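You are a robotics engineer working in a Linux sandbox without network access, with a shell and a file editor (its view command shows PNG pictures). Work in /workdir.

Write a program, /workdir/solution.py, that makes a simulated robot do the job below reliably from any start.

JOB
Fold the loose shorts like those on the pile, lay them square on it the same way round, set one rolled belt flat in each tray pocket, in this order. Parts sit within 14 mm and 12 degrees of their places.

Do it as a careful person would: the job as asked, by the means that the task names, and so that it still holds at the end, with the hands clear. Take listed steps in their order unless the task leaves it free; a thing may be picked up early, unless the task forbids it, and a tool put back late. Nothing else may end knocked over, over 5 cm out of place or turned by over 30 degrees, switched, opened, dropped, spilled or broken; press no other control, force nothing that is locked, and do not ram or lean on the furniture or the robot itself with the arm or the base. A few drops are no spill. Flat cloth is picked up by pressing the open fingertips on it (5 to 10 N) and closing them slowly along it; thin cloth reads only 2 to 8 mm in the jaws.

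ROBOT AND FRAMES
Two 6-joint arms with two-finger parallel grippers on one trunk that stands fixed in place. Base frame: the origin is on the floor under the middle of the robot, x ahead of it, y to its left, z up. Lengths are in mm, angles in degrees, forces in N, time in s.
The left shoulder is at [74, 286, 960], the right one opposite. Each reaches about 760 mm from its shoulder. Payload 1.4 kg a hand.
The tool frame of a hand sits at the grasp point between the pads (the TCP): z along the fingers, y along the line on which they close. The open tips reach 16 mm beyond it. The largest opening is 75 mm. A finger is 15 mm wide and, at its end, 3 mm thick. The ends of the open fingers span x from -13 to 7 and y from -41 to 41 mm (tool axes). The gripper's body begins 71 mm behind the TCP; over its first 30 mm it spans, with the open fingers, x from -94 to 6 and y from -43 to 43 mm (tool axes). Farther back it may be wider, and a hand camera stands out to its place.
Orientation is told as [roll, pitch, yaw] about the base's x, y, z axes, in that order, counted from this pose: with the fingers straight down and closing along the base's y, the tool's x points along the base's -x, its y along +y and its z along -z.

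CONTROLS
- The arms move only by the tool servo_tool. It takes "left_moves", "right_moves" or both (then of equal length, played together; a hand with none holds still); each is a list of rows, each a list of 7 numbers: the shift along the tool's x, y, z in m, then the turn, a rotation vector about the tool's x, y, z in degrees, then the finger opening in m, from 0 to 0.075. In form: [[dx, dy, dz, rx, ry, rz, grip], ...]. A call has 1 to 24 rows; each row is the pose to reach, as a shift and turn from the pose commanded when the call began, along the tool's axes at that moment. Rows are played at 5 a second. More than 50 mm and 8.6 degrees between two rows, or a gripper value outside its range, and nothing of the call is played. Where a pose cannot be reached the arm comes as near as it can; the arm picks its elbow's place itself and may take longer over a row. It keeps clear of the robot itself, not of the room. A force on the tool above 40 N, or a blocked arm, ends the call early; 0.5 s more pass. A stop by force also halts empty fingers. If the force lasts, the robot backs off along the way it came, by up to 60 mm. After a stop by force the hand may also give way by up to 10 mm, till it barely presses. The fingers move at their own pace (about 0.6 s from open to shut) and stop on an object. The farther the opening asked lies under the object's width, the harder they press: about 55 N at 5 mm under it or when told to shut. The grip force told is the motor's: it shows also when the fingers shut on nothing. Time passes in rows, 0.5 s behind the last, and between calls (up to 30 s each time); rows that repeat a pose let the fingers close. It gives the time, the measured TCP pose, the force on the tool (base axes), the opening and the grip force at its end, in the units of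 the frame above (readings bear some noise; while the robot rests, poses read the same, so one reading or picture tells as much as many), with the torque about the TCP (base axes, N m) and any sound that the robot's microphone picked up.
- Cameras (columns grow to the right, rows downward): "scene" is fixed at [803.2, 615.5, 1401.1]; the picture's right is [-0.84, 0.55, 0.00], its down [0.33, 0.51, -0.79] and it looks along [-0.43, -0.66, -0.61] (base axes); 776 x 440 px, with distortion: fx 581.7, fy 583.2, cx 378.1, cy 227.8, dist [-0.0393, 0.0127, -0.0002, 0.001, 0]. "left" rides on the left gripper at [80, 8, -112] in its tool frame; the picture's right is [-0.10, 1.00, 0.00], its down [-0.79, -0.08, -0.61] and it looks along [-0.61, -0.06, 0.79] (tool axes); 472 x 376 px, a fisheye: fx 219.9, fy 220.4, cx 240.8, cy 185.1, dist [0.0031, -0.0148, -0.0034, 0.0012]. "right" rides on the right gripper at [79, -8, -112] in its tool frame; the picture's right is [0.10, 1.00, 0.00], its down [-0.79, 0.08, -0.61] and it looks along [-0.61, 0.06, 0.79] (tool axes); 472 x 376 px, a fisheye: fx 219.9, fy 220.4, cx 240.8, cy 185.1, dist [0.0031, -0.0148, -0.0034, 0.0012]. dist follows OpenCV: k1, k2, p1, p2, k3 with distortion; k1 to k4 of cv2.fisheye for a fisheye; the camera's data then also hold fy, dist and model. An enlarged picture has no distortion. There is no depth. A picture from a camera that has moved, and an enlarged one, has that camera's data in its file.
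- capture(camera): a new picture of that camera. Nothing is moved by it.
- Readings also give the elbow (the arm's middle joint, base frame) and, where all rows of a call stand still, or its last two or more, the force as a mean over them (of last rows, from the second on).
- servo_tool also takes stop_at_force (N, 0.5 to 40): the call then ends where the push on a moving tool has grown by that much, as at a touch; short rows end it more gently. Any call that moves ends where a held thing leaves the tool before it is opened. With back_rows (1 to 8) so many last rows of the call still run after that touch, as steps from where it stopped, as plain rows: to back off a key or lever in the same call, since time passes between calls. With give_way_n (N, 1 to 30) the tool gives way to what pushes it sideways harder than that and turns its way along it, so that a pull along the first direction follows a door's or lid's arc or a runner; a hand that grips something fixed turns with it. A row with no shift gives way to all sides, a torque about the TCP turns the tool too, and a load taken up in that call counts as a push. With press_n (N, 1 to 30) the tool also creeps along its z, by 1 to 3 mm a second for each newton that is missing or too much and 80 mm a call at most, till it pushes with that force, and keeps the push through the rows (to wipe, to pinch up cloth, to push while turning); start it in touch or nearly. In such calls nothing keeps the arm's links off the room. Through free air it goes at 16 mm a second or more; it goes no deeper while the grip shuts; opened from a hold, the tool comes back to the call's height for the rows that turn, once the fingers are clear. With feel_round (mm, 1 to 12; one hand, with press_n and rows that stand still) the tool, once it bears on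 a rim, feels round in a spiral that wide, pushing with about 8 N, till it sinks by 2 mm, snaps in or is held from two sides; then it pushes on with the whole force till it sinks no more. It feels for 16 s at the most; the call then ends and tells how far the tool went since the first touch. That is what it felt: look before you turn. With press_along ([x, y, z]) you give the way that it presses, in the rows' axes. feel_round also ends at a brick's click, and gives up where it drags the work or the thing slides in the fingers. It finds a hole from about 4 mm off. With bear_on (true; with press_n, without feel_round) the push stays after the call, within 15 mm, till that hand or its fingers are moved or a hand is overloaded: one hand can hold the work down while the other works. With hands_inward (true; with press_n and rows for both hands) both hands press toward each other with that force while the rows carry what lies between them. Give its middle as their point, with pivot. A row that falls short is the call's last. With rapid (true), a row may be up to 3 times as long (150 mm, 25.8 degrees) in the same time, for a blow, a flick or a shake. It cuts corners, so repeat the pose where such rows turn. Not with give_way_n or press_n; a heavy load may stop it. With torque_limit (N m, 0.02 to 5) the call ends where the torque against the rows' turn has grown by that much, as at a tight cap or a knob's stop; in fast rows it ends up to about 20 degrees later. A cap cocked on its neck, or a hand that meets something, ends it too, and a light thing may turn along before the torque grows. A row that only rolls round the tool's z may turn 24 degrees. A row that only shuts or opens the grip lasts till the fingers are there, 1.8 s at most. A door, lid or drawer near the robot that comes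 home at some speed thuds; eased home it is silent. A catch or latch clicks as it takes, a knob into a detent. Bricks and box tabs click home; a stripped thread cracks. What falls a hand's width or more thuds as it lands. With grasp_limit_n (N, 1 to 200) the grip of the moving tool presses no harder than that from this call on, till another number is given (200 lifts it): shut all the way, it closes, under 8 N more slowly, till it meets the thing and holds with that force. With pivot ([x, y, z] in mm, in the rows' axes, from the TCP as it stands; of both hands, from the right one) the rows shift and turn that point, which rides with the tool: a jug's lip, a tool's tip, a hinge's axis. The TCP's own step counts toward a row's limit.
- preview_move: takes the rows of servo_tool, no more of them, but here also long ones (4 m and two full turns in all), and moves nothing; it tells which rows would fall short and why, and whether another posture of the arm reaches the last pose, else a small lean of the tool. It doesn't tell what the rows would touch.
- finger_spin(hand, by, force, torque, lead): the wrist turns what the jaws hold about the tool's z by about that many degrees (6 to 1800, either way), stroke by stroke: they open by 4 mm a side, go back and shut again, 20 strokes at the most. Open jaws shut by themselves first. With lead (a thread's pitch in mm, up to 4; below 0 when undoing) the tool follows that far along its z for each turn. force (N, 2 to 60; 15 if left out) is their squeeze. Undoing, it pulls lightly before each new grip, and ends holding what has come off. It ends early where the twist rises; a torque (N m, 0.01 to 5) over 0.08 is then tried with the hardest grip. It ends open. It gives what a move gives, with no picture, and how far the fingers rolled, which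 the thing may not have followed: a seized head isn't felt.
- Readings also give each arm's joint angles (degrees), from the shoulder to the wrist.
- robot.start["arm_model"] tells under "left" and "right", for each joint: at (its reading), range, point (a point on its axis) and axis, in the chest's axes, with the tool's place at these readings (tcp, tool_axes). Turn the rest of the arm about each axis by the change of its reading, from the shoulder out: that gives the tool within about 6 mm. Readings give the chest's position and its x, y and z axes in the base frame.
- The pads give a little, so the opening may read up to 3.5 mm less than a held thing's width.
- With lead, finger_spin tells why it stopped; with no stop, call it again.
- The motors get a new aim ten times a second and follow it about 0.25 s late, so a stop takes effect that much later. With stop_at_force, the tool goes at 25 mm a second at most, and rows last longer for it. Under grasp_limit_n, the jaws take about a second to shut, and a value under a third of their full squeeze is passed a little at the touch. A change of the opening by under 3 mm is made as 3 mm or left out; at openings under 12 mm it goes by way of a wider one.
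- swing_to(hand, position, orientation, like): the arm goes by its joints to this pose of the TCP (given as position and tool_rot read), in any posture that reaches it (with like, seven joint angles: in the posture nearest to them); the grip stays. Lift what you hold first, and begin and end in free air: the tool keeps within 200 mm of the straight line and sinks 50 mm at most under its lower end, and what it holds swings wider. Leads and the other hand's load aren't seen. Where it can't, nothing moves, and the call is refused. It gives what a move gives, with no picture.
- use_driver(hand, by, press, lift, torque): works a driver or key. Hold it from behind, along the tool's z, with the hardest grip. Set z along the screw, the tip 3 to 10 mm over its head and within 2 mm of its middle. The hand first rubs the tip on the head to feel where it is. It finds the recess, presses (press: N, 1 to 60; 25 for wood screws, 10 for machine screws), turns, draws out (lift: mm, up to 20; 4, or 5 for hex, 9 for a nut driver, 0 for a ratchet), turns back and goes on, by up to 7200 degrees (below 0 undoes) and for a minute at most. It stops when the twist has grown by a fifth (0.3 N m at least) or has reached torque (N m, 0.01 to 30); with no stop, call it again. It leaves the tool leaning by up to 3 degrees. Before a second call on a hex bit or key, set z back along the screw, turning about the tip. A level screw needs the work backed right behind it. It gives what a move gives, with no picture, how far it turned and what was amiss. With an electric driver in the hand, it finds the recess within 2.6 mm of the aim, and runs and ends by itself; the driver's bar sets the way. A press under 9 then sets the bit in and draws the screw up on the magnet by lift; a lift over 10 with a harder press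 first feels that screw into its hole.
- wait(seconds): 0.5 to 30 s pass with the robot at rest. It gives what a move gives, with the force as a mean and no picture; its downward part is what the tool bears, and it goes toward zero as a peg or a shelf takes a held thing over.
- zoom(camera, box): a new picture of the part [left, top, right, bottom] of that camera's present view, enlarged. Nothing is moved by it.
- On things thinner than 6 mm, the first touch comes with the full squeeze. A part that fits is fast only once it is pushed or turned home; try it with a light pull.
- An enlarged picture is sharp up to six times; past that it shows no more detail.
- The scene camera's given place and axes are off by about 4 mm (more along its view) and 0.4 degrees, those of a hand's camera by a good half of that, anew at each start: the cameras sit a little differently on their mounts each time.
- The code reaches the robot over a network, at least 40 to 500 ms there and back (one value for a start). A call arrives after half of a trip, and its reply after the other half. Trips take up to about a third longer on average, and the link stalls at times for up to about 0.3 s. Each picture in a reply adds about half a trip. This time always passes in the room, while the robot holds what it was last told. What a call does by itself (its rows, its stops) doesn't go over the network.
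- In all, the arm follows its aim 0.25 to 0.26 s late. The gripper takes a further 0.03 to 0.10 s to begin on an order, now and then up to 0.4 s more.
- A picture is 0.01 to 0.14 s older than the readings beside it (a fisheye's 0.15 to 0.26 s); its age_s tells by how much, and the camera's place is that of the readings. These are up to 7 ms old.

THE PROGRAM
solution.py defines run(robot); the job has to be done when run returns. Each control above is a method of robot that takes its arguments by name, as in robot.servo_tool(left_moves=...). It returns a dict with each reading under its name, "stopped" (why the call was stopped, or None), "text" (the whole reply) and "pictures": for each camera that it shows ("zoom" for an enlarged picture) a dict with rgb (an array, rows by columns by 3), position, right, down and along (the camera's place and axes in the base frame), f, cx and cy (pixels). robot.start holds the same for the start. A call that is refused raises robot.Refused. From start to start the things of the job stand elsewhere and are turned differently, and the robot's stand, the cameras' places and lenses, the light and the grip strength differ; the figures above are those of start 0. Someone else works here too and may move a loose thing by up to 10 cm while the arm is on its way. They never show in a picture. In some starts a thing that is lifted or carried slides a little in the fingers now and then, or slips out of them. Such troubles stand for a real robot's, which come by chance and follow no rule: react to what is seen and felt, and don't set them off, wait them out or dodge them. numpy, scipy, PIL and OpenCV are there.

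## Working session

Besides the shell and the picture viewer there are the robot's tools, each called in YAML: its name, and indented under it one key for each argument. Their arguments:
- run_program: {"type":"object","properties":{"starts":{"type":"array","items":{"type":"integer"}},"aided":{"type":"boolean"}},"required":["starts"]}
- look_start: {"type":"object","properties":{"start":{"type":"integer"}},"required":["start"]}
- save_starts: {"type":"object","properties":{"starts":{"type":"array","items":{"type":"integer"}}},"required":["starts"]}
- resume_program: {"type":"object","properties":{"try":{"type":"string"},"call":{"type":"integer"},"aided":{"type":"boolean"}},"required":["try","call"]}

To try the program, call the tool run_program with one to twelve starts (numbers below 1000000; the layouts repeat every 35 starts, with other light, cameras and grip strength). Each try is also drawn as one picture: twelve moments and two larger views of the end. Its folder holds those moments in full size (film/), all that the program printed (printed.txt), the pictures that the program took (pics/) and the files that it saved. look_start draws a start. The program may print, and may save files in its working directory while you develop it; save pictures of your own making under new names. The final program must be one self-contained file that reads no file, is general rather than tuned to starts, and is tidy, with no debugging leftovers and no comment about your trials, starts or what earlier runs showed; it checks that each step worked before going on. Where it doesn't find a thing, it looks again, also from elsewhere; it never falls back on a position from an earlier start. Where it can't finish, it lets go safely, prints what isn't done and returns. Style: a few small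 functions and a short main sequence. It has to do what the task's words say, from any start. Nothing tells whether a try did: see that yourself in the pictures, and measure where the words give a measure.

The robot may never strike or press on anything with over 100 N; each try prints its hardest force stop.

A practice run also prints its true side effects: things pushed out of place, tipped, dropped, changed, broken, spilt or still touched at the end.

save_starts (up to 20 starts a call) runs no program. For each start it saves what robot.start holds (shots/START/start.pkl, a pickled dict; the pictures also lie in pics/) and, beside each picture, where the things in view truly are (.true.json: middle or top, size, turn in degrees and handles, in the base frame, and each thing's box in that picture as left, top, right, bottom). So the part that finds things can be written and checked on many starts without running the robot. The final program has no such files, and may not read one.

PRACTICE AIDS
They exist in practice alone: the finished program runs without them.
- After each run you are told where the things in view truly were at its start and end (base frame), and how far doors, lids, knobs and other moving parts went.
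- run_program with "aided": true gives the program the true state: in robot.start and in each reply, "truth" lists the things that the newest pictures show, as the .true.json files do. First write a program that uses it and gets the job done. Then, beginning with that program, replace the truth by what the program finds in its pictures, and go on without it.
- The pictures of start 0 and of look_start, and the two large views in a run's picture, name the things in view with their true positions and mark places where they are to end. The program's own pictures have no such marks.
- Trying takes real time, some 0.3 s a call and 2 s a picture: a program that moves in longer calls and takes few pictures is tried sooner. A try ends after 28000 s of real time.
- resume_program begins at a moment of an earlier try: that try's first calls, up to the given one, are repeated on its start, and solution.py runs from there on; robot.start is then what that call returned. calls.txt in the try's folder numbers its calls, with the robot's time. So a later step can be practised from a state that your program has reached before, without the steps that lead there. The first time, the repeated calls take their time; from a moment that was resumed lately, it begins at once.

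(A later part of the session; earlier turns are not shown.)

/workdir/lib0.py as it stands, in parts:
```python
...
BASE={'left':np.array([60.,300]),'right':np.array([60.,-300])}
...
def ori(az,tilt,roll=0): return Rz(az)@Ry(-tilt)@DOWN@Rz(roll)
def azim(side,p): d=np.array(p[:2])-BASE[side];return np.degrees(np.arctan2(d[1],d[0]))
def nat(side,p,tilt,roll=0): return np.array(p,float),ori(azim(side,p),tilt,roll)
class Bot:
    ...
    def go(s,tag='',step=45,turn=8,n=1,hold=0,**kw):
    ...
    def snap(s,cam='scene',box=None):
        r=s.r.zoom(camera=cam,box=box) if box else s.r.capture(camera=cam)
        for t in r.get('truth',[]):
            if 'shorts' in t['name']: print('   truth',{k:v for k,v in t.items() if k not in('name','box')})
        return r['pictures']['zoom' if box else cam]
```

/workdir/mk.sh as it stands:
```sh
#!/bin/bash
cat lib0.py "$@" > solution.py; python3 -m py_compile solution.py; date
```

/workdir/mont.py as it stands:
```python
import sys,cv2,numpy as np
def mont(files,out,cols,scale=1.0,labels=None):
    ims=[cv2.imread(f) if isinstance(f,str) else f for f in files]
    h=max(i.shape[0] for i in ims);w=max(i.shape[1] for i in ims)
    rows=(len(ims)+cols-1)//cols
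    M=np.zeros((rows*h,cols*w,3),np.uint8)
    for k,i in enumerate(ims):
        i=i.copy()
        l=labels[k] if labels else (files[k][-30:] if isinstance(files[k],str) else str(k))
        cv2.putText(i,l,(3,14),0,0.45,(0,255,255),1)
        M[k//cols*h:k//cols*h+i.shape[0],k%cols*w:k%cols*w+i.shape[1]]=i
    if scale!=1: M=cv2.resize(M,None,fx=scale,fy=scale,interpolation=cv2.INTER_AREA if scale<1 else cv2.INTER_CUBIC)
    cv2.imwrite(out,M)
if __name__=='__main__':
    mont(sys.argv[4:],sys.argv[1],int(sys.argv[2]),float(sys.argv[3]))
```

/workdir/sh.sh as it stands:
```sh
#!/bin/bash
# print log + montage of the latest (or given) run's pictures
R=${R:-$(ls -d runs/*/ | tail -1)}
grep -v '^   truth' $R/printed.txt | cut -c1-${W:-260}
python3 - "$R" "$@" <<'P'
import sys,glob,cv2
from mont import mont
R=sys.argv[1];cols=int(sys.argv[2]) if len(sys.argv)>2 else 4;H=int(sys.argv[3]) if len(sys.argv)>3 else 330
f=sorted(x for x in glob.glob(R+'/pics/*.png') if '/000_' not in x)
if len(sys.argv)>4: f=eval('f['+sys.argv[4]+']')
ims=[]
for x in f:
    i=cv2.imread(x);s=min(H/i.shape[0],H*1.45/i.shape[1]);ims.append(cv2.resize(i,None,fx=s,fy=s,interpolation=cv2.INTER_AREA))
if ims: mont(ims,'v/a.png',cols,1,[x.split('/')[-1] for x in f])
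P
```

View /workdir/v/a.png

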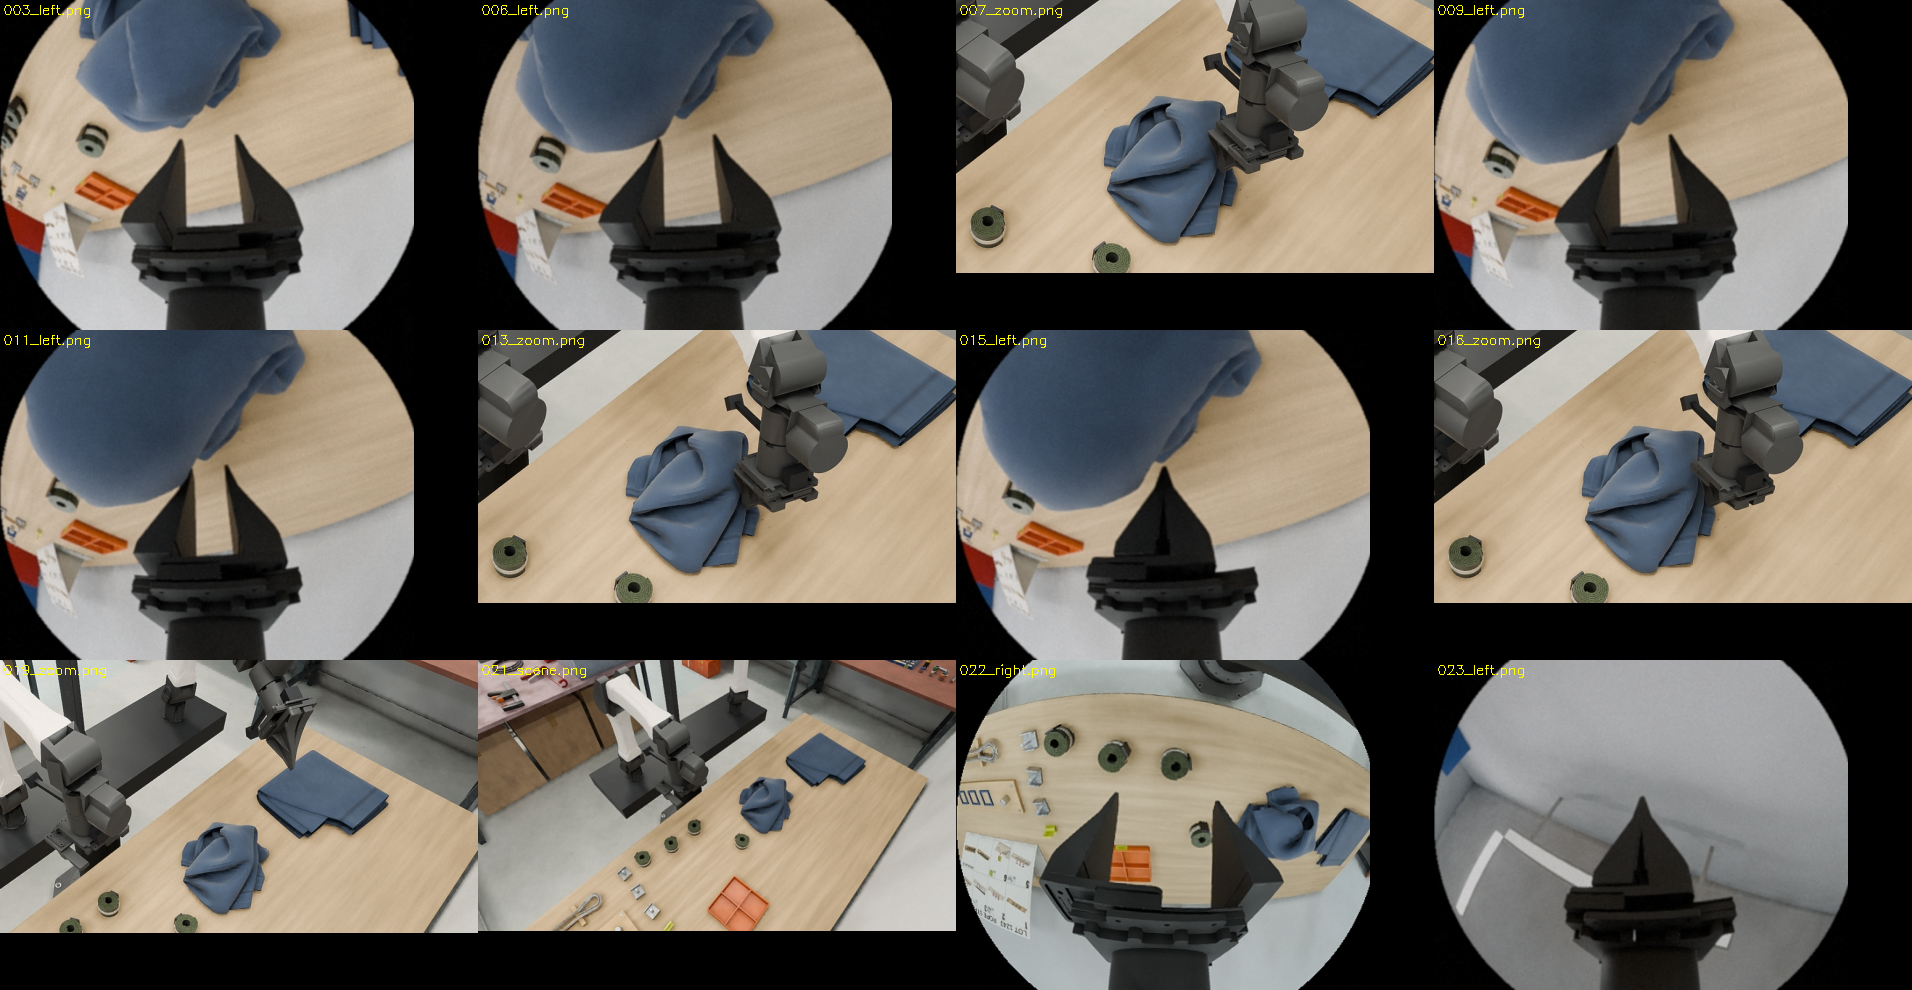

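```bash
cd /workdir; python3 - <<'E'
s=open('lib0.py').read()
s=s.replace("if 'shorts' in t['name']: print('   truth',{k:v for k,v in t.items() if k not in('name','box')})","if 'own_corners' in t: print('   T',np.array(t['own_corners']).astype(int).tolist(),'neck',t.get('neck'),'open',t['lies_open'],'top',t['top_z'],{k:v for k,v in t.items() if k not in('name','box','own_corners','neck','lies_open','top_z','corners','centre')})")
s=s.replace("def nat(side,p,tilt,roll=0): return np.array(p,float),ori(azim(side,p),tilt,roll)","""def mintilt(side,p):
    r=np.hypot(*(np.array(p[:2])-BASE[side]))-20;z=p[2]-960
    for t in range(0,130,2):
        c,s=np.cos(np.radians(t)),np.sin(np.radians(t))
        w=np.array([r-240*s+44*c,z+240*c+44*s]);d=np.hypot(*w)
        if d<505:
            fore=np.degrees(np.arctan2(w[1],w[0])-np.arccos(np.clip((d*d+252.3**2-264**2)/(2*d*252.3),-1,1)))-13.76
            if fore+90-t<84: return t
def nat(side,p,tilt=None,roll=0): return np.array(p,float),ori(azim(side,p),mintilt(side,p) if tilt is None else tilt,roll)""")
open('lib0.py','w').write(s)
exec(s)
for z in (750,850,1000,1200,1400): print(z,[mintilt('left',[60+r,300,z]) for r in range(200,760,50)])
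E
cat > e1.py <<'E'
def run(robot):
    b=Bot(robot)
    c=np.array([584,52,741.])
    az=azim('left',c)
    R=ori(az,32,0)
    b.go(left=([330,100,950],ori(az,20,0)),tag='out')
    b.go(left=(c+[-20,10,150],ori(az,36),40),tag='above')
    b.snap('left')
    b.go(left=(c+[-10,4,35],R,40),tag='near')
    b.snap('left');b.snap('scene',[380,130,580,300])
    b.go(left=(None,None),n=8,press_n=7,press_along=list(R.T@[0,0,-1.]),tag='press')
    b.snap('left')
    b.go(left=(None,None,0),n=10,hold=2,press_n=7,press_along=list(R.T@[0,0,-1.]),tag='pinch')
    b.snap('left');b.snap('scene',[380,130,580,300])
    b.go(left=(c+[0,0,120],ori(az,36)),tag='lift')
    b.snap('left');b.snap('scene',[380,130,580,300])
    b.go(left=nat('left',[520,100,1100],70),tag='lift2')
    b.snap('scene',[330,30,630,300])
    b.go(left=nat('left',[480,100,1400],110),tag='lift3')
    b.snap('scene');b.snap('right');b.snap('left')
E
./mk.sh e1.py
```

```text
750 [0, 0, 0, 0, 0, 0, 6, 18, 30, 42, 58, None]
850 [0, 0, 0, 0, 0, 0, 10, 22, 32, 44, 58, 78]
1000 [0, 0, 0, 4, 8, 14, 26, 36, 46, 56, 68, 86]
1200 [46, 42, 42, 42, 46, 52, 58, 66, 74, 84, 98, None]
1400 [86, 86, 86, 88, 90, 94, 100, 108, 118, None, None, None]
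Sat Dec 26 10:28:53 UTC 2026
```

run_program:
  starts: [5]
  aided: true

```text
start 5: the program ran to its end; ended at 29 s after 20 calls; force stops 0; side effects: work shorts is still touched; picture: runs/006_start5/film.png
truly, at the start (base frame, mm): blue work shorts middle [489.0, 44.0, 773.0], its own corners (two of the hem, then the upper outer ends) [[443.0, 60.0, 741.0], [441.0, -54.0, 741.0], [548.0, -76.0, 747.0], [583.0, 44.0, 742.0]], the middle of its top edge [511.0, -30.0, 741.0], 18% lying open; orange tray middle [680.0, -356.0, 751.0], turned -85.0 degrees; rolled belt middle [352.0, -369.0, 758.0], turned -151.0 degrees; rolled belt middle [323.0, -481.0, 758.0], turned -66.0 degrees; rolled belt middle [530.0, -169.0, 758.0], turned -95.0 degrees; rolled belt middle [359.0, -256.0, 758.0], turned -165.0 degrees; clip body middle [320.0, -560.0, 759.0], turned -86.0 degrees; clip body middle [405.0, -564.0, 759.0], turned -97.0 degrees; clip body middle [490.0, -568.0, 759.0], turned -81.0 degrees; lot tag middle [565.0, -560.0, 759.0], turned -82.0 degrees
truly, at the end (base frame, mm): blue work shorts middle [534.0, 60.0, 1000.0], its own corners (two of the hem, then the upper outer ends) [[612.0, 98.0, 872.0], [480.0, -68.0, 741.0], [577.0, -31.0, 981.0], [556.0, 63.0, 1319.0]], the middle of its top edge [594.0, 18.0, 1128.0], 14% lying open; orange tray middle [680.0, -356.0, 751.0], turned -85.0 degrees; rolled belt middle [352.0, -369.0, 758.0], turned -151.0 degrees; rolled belt middle [323.0, -481.0, 758.0], turned -66.0 degrees; rolled belt middle [530.0, -169.0, 758.0], turned -95.0 degrees; rolled belt middle [359.0, -256.0, 758.0], turned -165.0 degrees; clip body middle [320.0, -560.0, 759.0], turned -86.0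 degrees; clip body middle [405.0, -564.0, 759.0], turned -97.0 degrees; clip body middle [490.0, -568.0, 759.0], turned -81.0 degrees; lot tag middle [565.0, -560.0, 759.0], turned -82.0 degrees
, 30.6, 90.5, 0.4]
   T [[443, 60, 741], [441, -54, 741], [548, -76, 747], [583, 44, 742]] neck [511.0, -30.0, 741.0] open 0.18 top 855.0 {}
near t=5.5 real=7 left p=[570.9  59.7 778.9] err=[-3.1  3.7  2.9] rerr=[ 0.  -0.1  0.2] F=[-3.7, 1.4, 1.9] w=39.8 gf=0.0 q=[25.2, 57.1, 0.0, 69.5, 21.3, 90.1, 0.0]
   T [[443, 61, 741], [443, -57, 741], [549, -76, 747], [583, 44, 741]] neck [511.0, -30.0, 741.0] open 0.18 top 845.0 {}
   T [[443, 61, 741], [443, -57, 741], [549, -76, 747], [583, 44, 741]] neck [511.0, -30.0, 741.0] open 0.18 top 845.0 {}
press t=9.0 real=32 left p=[578.1  56.7 768.5] err=[ 4.1  0.7 -7.5] rerr=[-0.8 -1.6  0.1] F=[-2.6, 1.0, 4.3] w=39.8 gf=0.0 q=[25.2, 58.8, 0.0, 69.4, 18.1, 90.0, 0.0]
   T [[443, 60, 741], [444, -58, 741], [550, -77, 746], [584, 43, 741]] neck [511.0, -30.0, 741.0] open 0.18 top 842.0 {}
pinch t=18.6 real=88 left p=[590.7  46.3 764.3] err=[ 12.6 -10.4  -4.2] rerr=[-2.3 -2.7 -0.5] F=[-2.6, 0.4, 10.1] w=3.1 gf=15.2 q=[25.2, 60.5, 0.0, 68.5, 13.8, 88.9, 0.1]
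   T [[444, 61, 741], [462, -64, 741], [570, -75, 746], [597, 43, 740]] neck [526.0, -31.0, 741.0] open 0.18 top 842.0 {}
   T [[444, 61, 741], [462, -64, 741], [570, -75, 746], [597, 43, 740]] neck [526.0, -31.0, 741.0] open 0.18 top 842.0 {}
lift t=21.1 real=99 left p=[572.   60.6 809.6] err=[-12.    8.6 -51.4] rerr=[2.6 5.  0. ] F=[-1.9, 0.7, -1.7] w=2.9 gf=14.1 q=[25.1, 56.0, 0.0, 63.6, 30.1, 90.1, -0.2]
   T [[443, 61, 741], [464, -66, 741], [573, -68, 746], [582, 57, 774]] neck [525.0, -28.0, 741.0] open 0.18 top 844.0 {}
   T [[443, 61, 741], [464, -66, 741], [573, -68, 746], [582, 57, 774]] neck [525.0, -28.0, 741.0] open 0.18 top 844.0 {}
lift2 t=24.2 real=110 left p=[ 523.6   95.7 1051.1] err=[  3.6  -4.3 -48.9] rerr=[3.8 6.2 0.2] F=[3.4, -1.9, 0.7] w=2.9 gf=14.5 q=[24.2, 9.1, 0.0, 99.4, 8.8, 91.2, -0.5]
   T [[443, 61, 741], [467, -69, 741], [577, -54, 746], [551, 87, 1023]] neck [608.0, 73.0, 834.0] open 0.19 top 1040.0 {}
lift3 t=27.0 real=120 left p=[ 517.4   78.2 1337.5] err=[ 37.4 -21.8 -62.5] rerr=[5.1 9.1 0.5] F=[-5.4, 3.5, -9.4] w=2.9 gf=14.4 q=[26.3, 4.5, 0.0, 71.5, 4.4, 91.0, -0.9]
   T [[623, 73, 874], [476, -69, 741], [524, -32, 982], [555, 61, 1319]] neck [567.0, 3.0, 1130.0] open 0.14 top 1337.0 {}
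   T [[625, 86, 874], [480, -68, 741], [579, -38, 983], [555, 62, 1319]] neck [599.0, 13.0, 1131.0] open 0.15 top 1337.0 {}
   T [[617, 110, 873], [480, -68, 741], [596, -25, 981], [556, 63, 1319]] neck [604.0, 26.0, 1129.0] open 0.14 top 1336.0 {}
```

```bash
cd /workdir; ./sh.sh
```

```text
out t=1.5 real=1 left p=[327.3  99.9 948.9] err=[-2.7 -0.1 -1.1] rerr=[0.4 0.2 0.3] F=[3.3, -2.5, 1.7] w=74.9 gf=0.0 q=[37.5, 5.6, 0.0, 105.6, 49.7, 94.4, 11.7]
above t=3.6 real=2 left p=[559.8  62.8 891.3] err=[-4.2  0.8  0.3] rerr=[ 0.2 -0.1  0.4] F=[-9.7, 4.8, -2.0] w=39.8 gf=0.0 q=[25.5, 42.7, 0.0, 70.7, 30.6, 90.5, 0.4]
   T [[443, 60, 741], [441, -54, 741], [548, -76, 747], [583, 44, 742]] neck [511.0, -30.0, 741.0] open 0.18 top 855.0 {}
near t=5.5 real=7 left p=[570.9  59.7 778.9] err=[-3.1  3.7  2.9] rerr=[ 0.  -0.1  0.2] F=[-3.7, 1.4, 1.9] w=39.8 gf=0.0 q=[25.2, 57.1, 0.0, 69.5, 21.3, 90.1, 0.0]
   T [[443, 61, 741], [443, -57, 741], [549, -76, 747], [583, 44, 741]] neck [511.0, -30.0, 741.0] open 0.18 top 845.0 {}
   T [[443, 61, 741], [443, -57, 741], [549, -76, 747], [583, 44, 741]] neck [511.0, -30.0, 741.0] open 0.18 top 845.0 {}
press t=9.0 real=32 left p=[578.1  56.7 768.5] err=[ 4.1  0.7 -7.5] rerr=[-0.8 -1.6  0.1] F=[-2.6, 1.0, 4.3] w=39.8 gf=0.0 q=[25.2, 58.8, 0.0, 69.4, 18.1, 90.0, 0.0]
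   T [[443, 60, 741], [444, -58, 741], [550, -77, 746], [584, 43, 741]] neck [511.0, -30.0, 741.0] open 0.18 top 842.0 {}
pinch t=18.6 real=88 left p=[590.7  46.3 764.3] err=[ 12.6 -10.4  -4.2] rerr=[-2.3 -2.7 -0.5] F=[-2.6, 0.4, 10.1] w=3.1 gf=15.2 q=[25.2, 60.5, 0.0, 68.5, 13.8, 88.9, 0.1]
   T [[444, 61, 741], [462, -64, 741], [570, -75, 746], [597, 43, 740]] neck [526.0, -31.0, 741.0] open 0.18 top 842.0 {}
   T [[444, 61, 741], [462, -64, 741], [570, -75, 746], [597, 43, 740]] neck [526.0, -31.0, 741.0] open 0.18 top 842.0 {}
lift t=21.1 real=99 left p=[572.   60.6 809.6] err=[-12.    8.6 -51.4] rerr=[2.6 5.  0. ] F=[-1.9, 0.7, -1.7] w=2.9 gf=14.1 q=[25.1, 56.0, 0.0, 63.6, 30.1, 90.1, -0.2]
   T [[443, 61, 741], [464, -66, 741], [573, -68, 746], [582, 57, 774]] neck [525.0, -28.0, 741.0] open 0.18 top 844.0 {}
   T [[443, 61, 741], [464, -66, 741], [573, -68, 746], [582, 57, 774]] neck [525.0, -28.0, 741.0] open 0.18 top 844.0 {}
lift2 t=24.2 real=110 left p=[ 523.6   95.7 1051.1] err=[  3.6  -4.3 -48.9] rerr=[3.8 6.2 0.2] F=[3.4, -1.9, 0.7] w=2.9 gf=14.5 q=[24.2, 9.1, 0.0, 99.4, 8.8, 91.2, -0.5]
   T [[443, 61, 741], [467, -69, 741], [577, -54, 746], [551, 87, 1023]] neck [608.0, 73.0, 834.0] open 0.19 top 1040.0 {}
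lift3 t=27.0 real=120 left p=[ 517.4   78.2 1337.5] err=[ 37.4 -21.8 -62.5] rerr=[5.1 9.1 0.5] F=[-5.4, 3.5, -9.4] w=2.9 gf=14.4 q=[26.3, 4.5, 0.0, 71.5, 4.4, 91.0, -0.9]
   T [[623, 73, 874], [476, -69, 741], [524, -32, 982], [555, 61, 1319]] neck [567.0, 3.0, 1130.0] open 0.14 top 1337.0 {}
   T [[625, 86, 874], [480, -68, 741], [579, -38, 983], [555, 62, 1319]] neck [599.0, 13.0, 1131.0] open 0.15 top 1337.0 {}
   T [[617, 110, 873], [480, -68, 741], [596, -25, 981], [556, 63, 1319]] neck [604.0, 26.0, 1129.0] open 0.14 top 1336.0 {}
```

View /workdir/v/a.png

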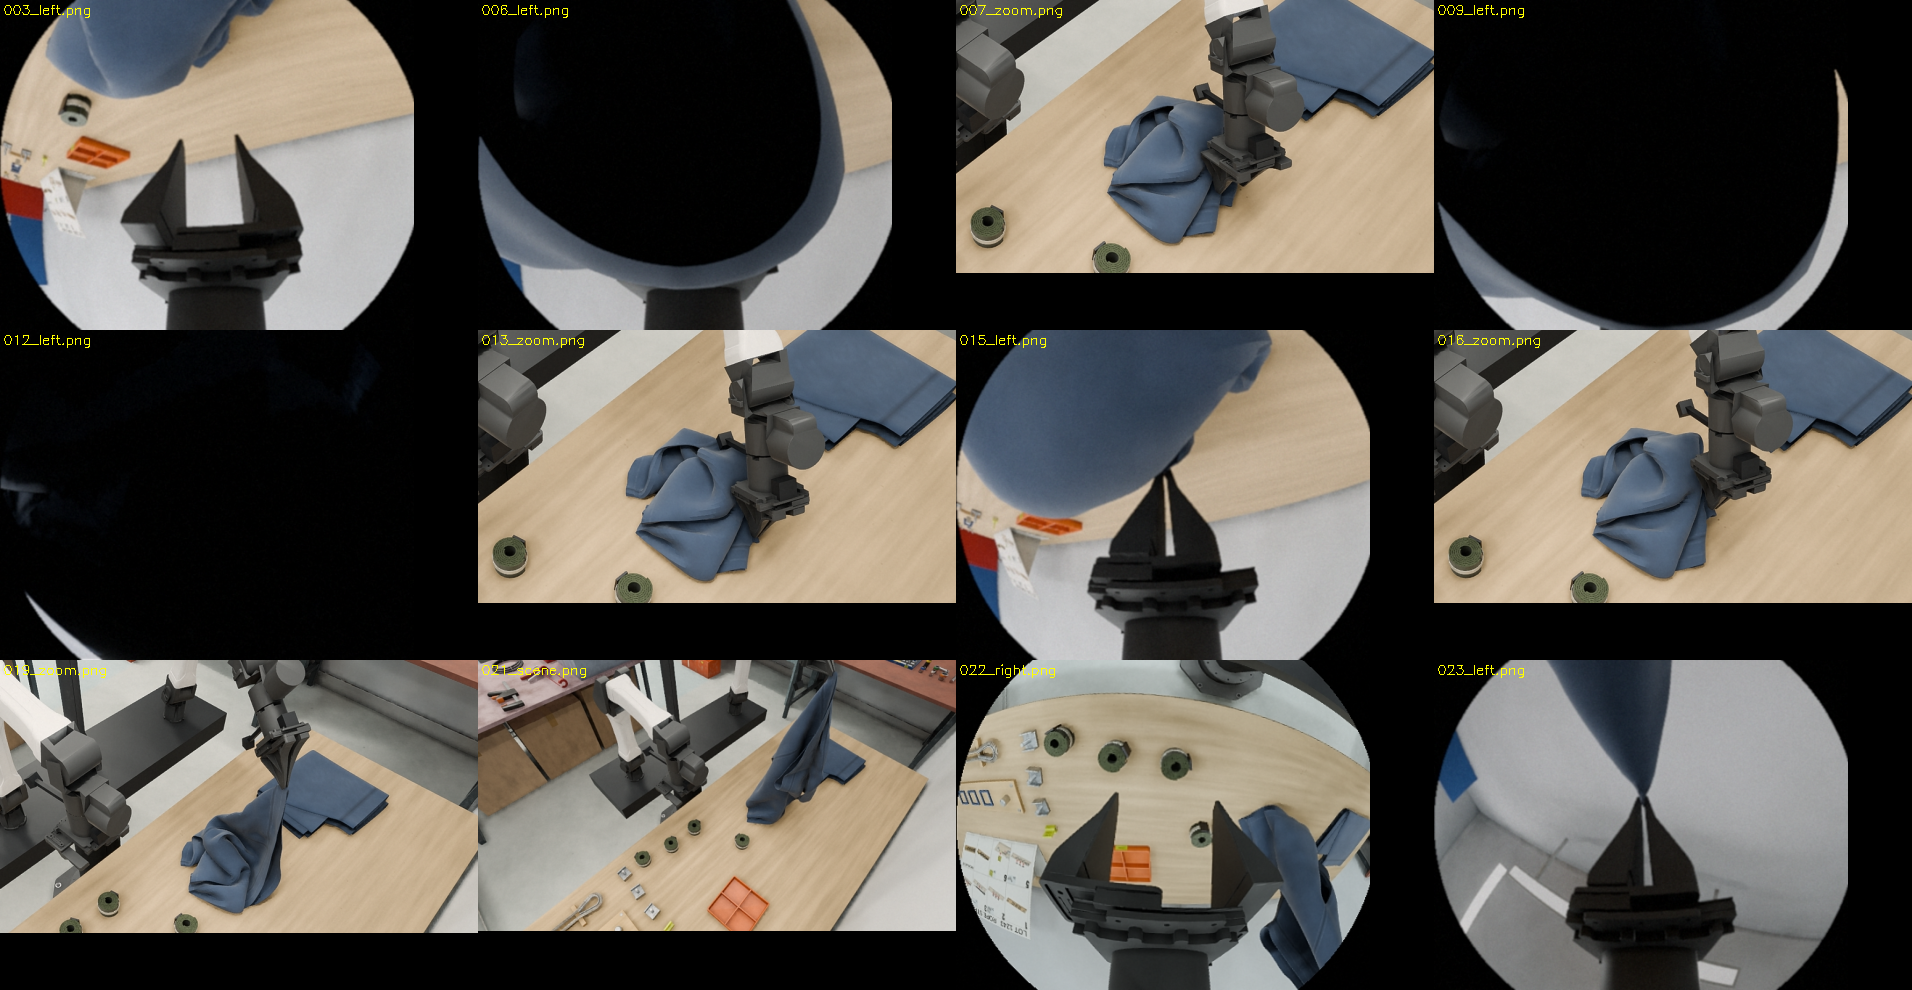

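```bash
cd /workdir; cat > e2.py <<'E'
import json,pickle
def run(robot):
    b=Bot(robot)
    out=[]
    def shot(cam,box=None):
        r=robot.zoom(camera=cam,box=box) if box else robot.capture(camera=cam)
        out.append(dict(cam=cam,truth=r['truth'],read={k:v for k,v in b.last.items() if k.startswith(('left_','right_'))}))
    def pol(h,az,r,z,t,roll=0):
        p=np.r_[BASE[h]+r*np.array([np.cos(np.radians(az)),np.sin(np.radians(az))]),z]
        return p,ori(az,t,roll),0
    b.go(left=pol('left',0,330,1030,16),right=pol('right',25,330,1030,16),hold=2)
    shot('left');shot('right')
    b.go(left=pol('left',52,430,1040,30),hold=2)
    shot('left')
    shot('left',[120,0,360,200])
    json.dump(out,open('survey.json','w'))
E
./mk.sh e2.py
```

```text
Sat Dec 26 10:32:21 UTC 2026
```

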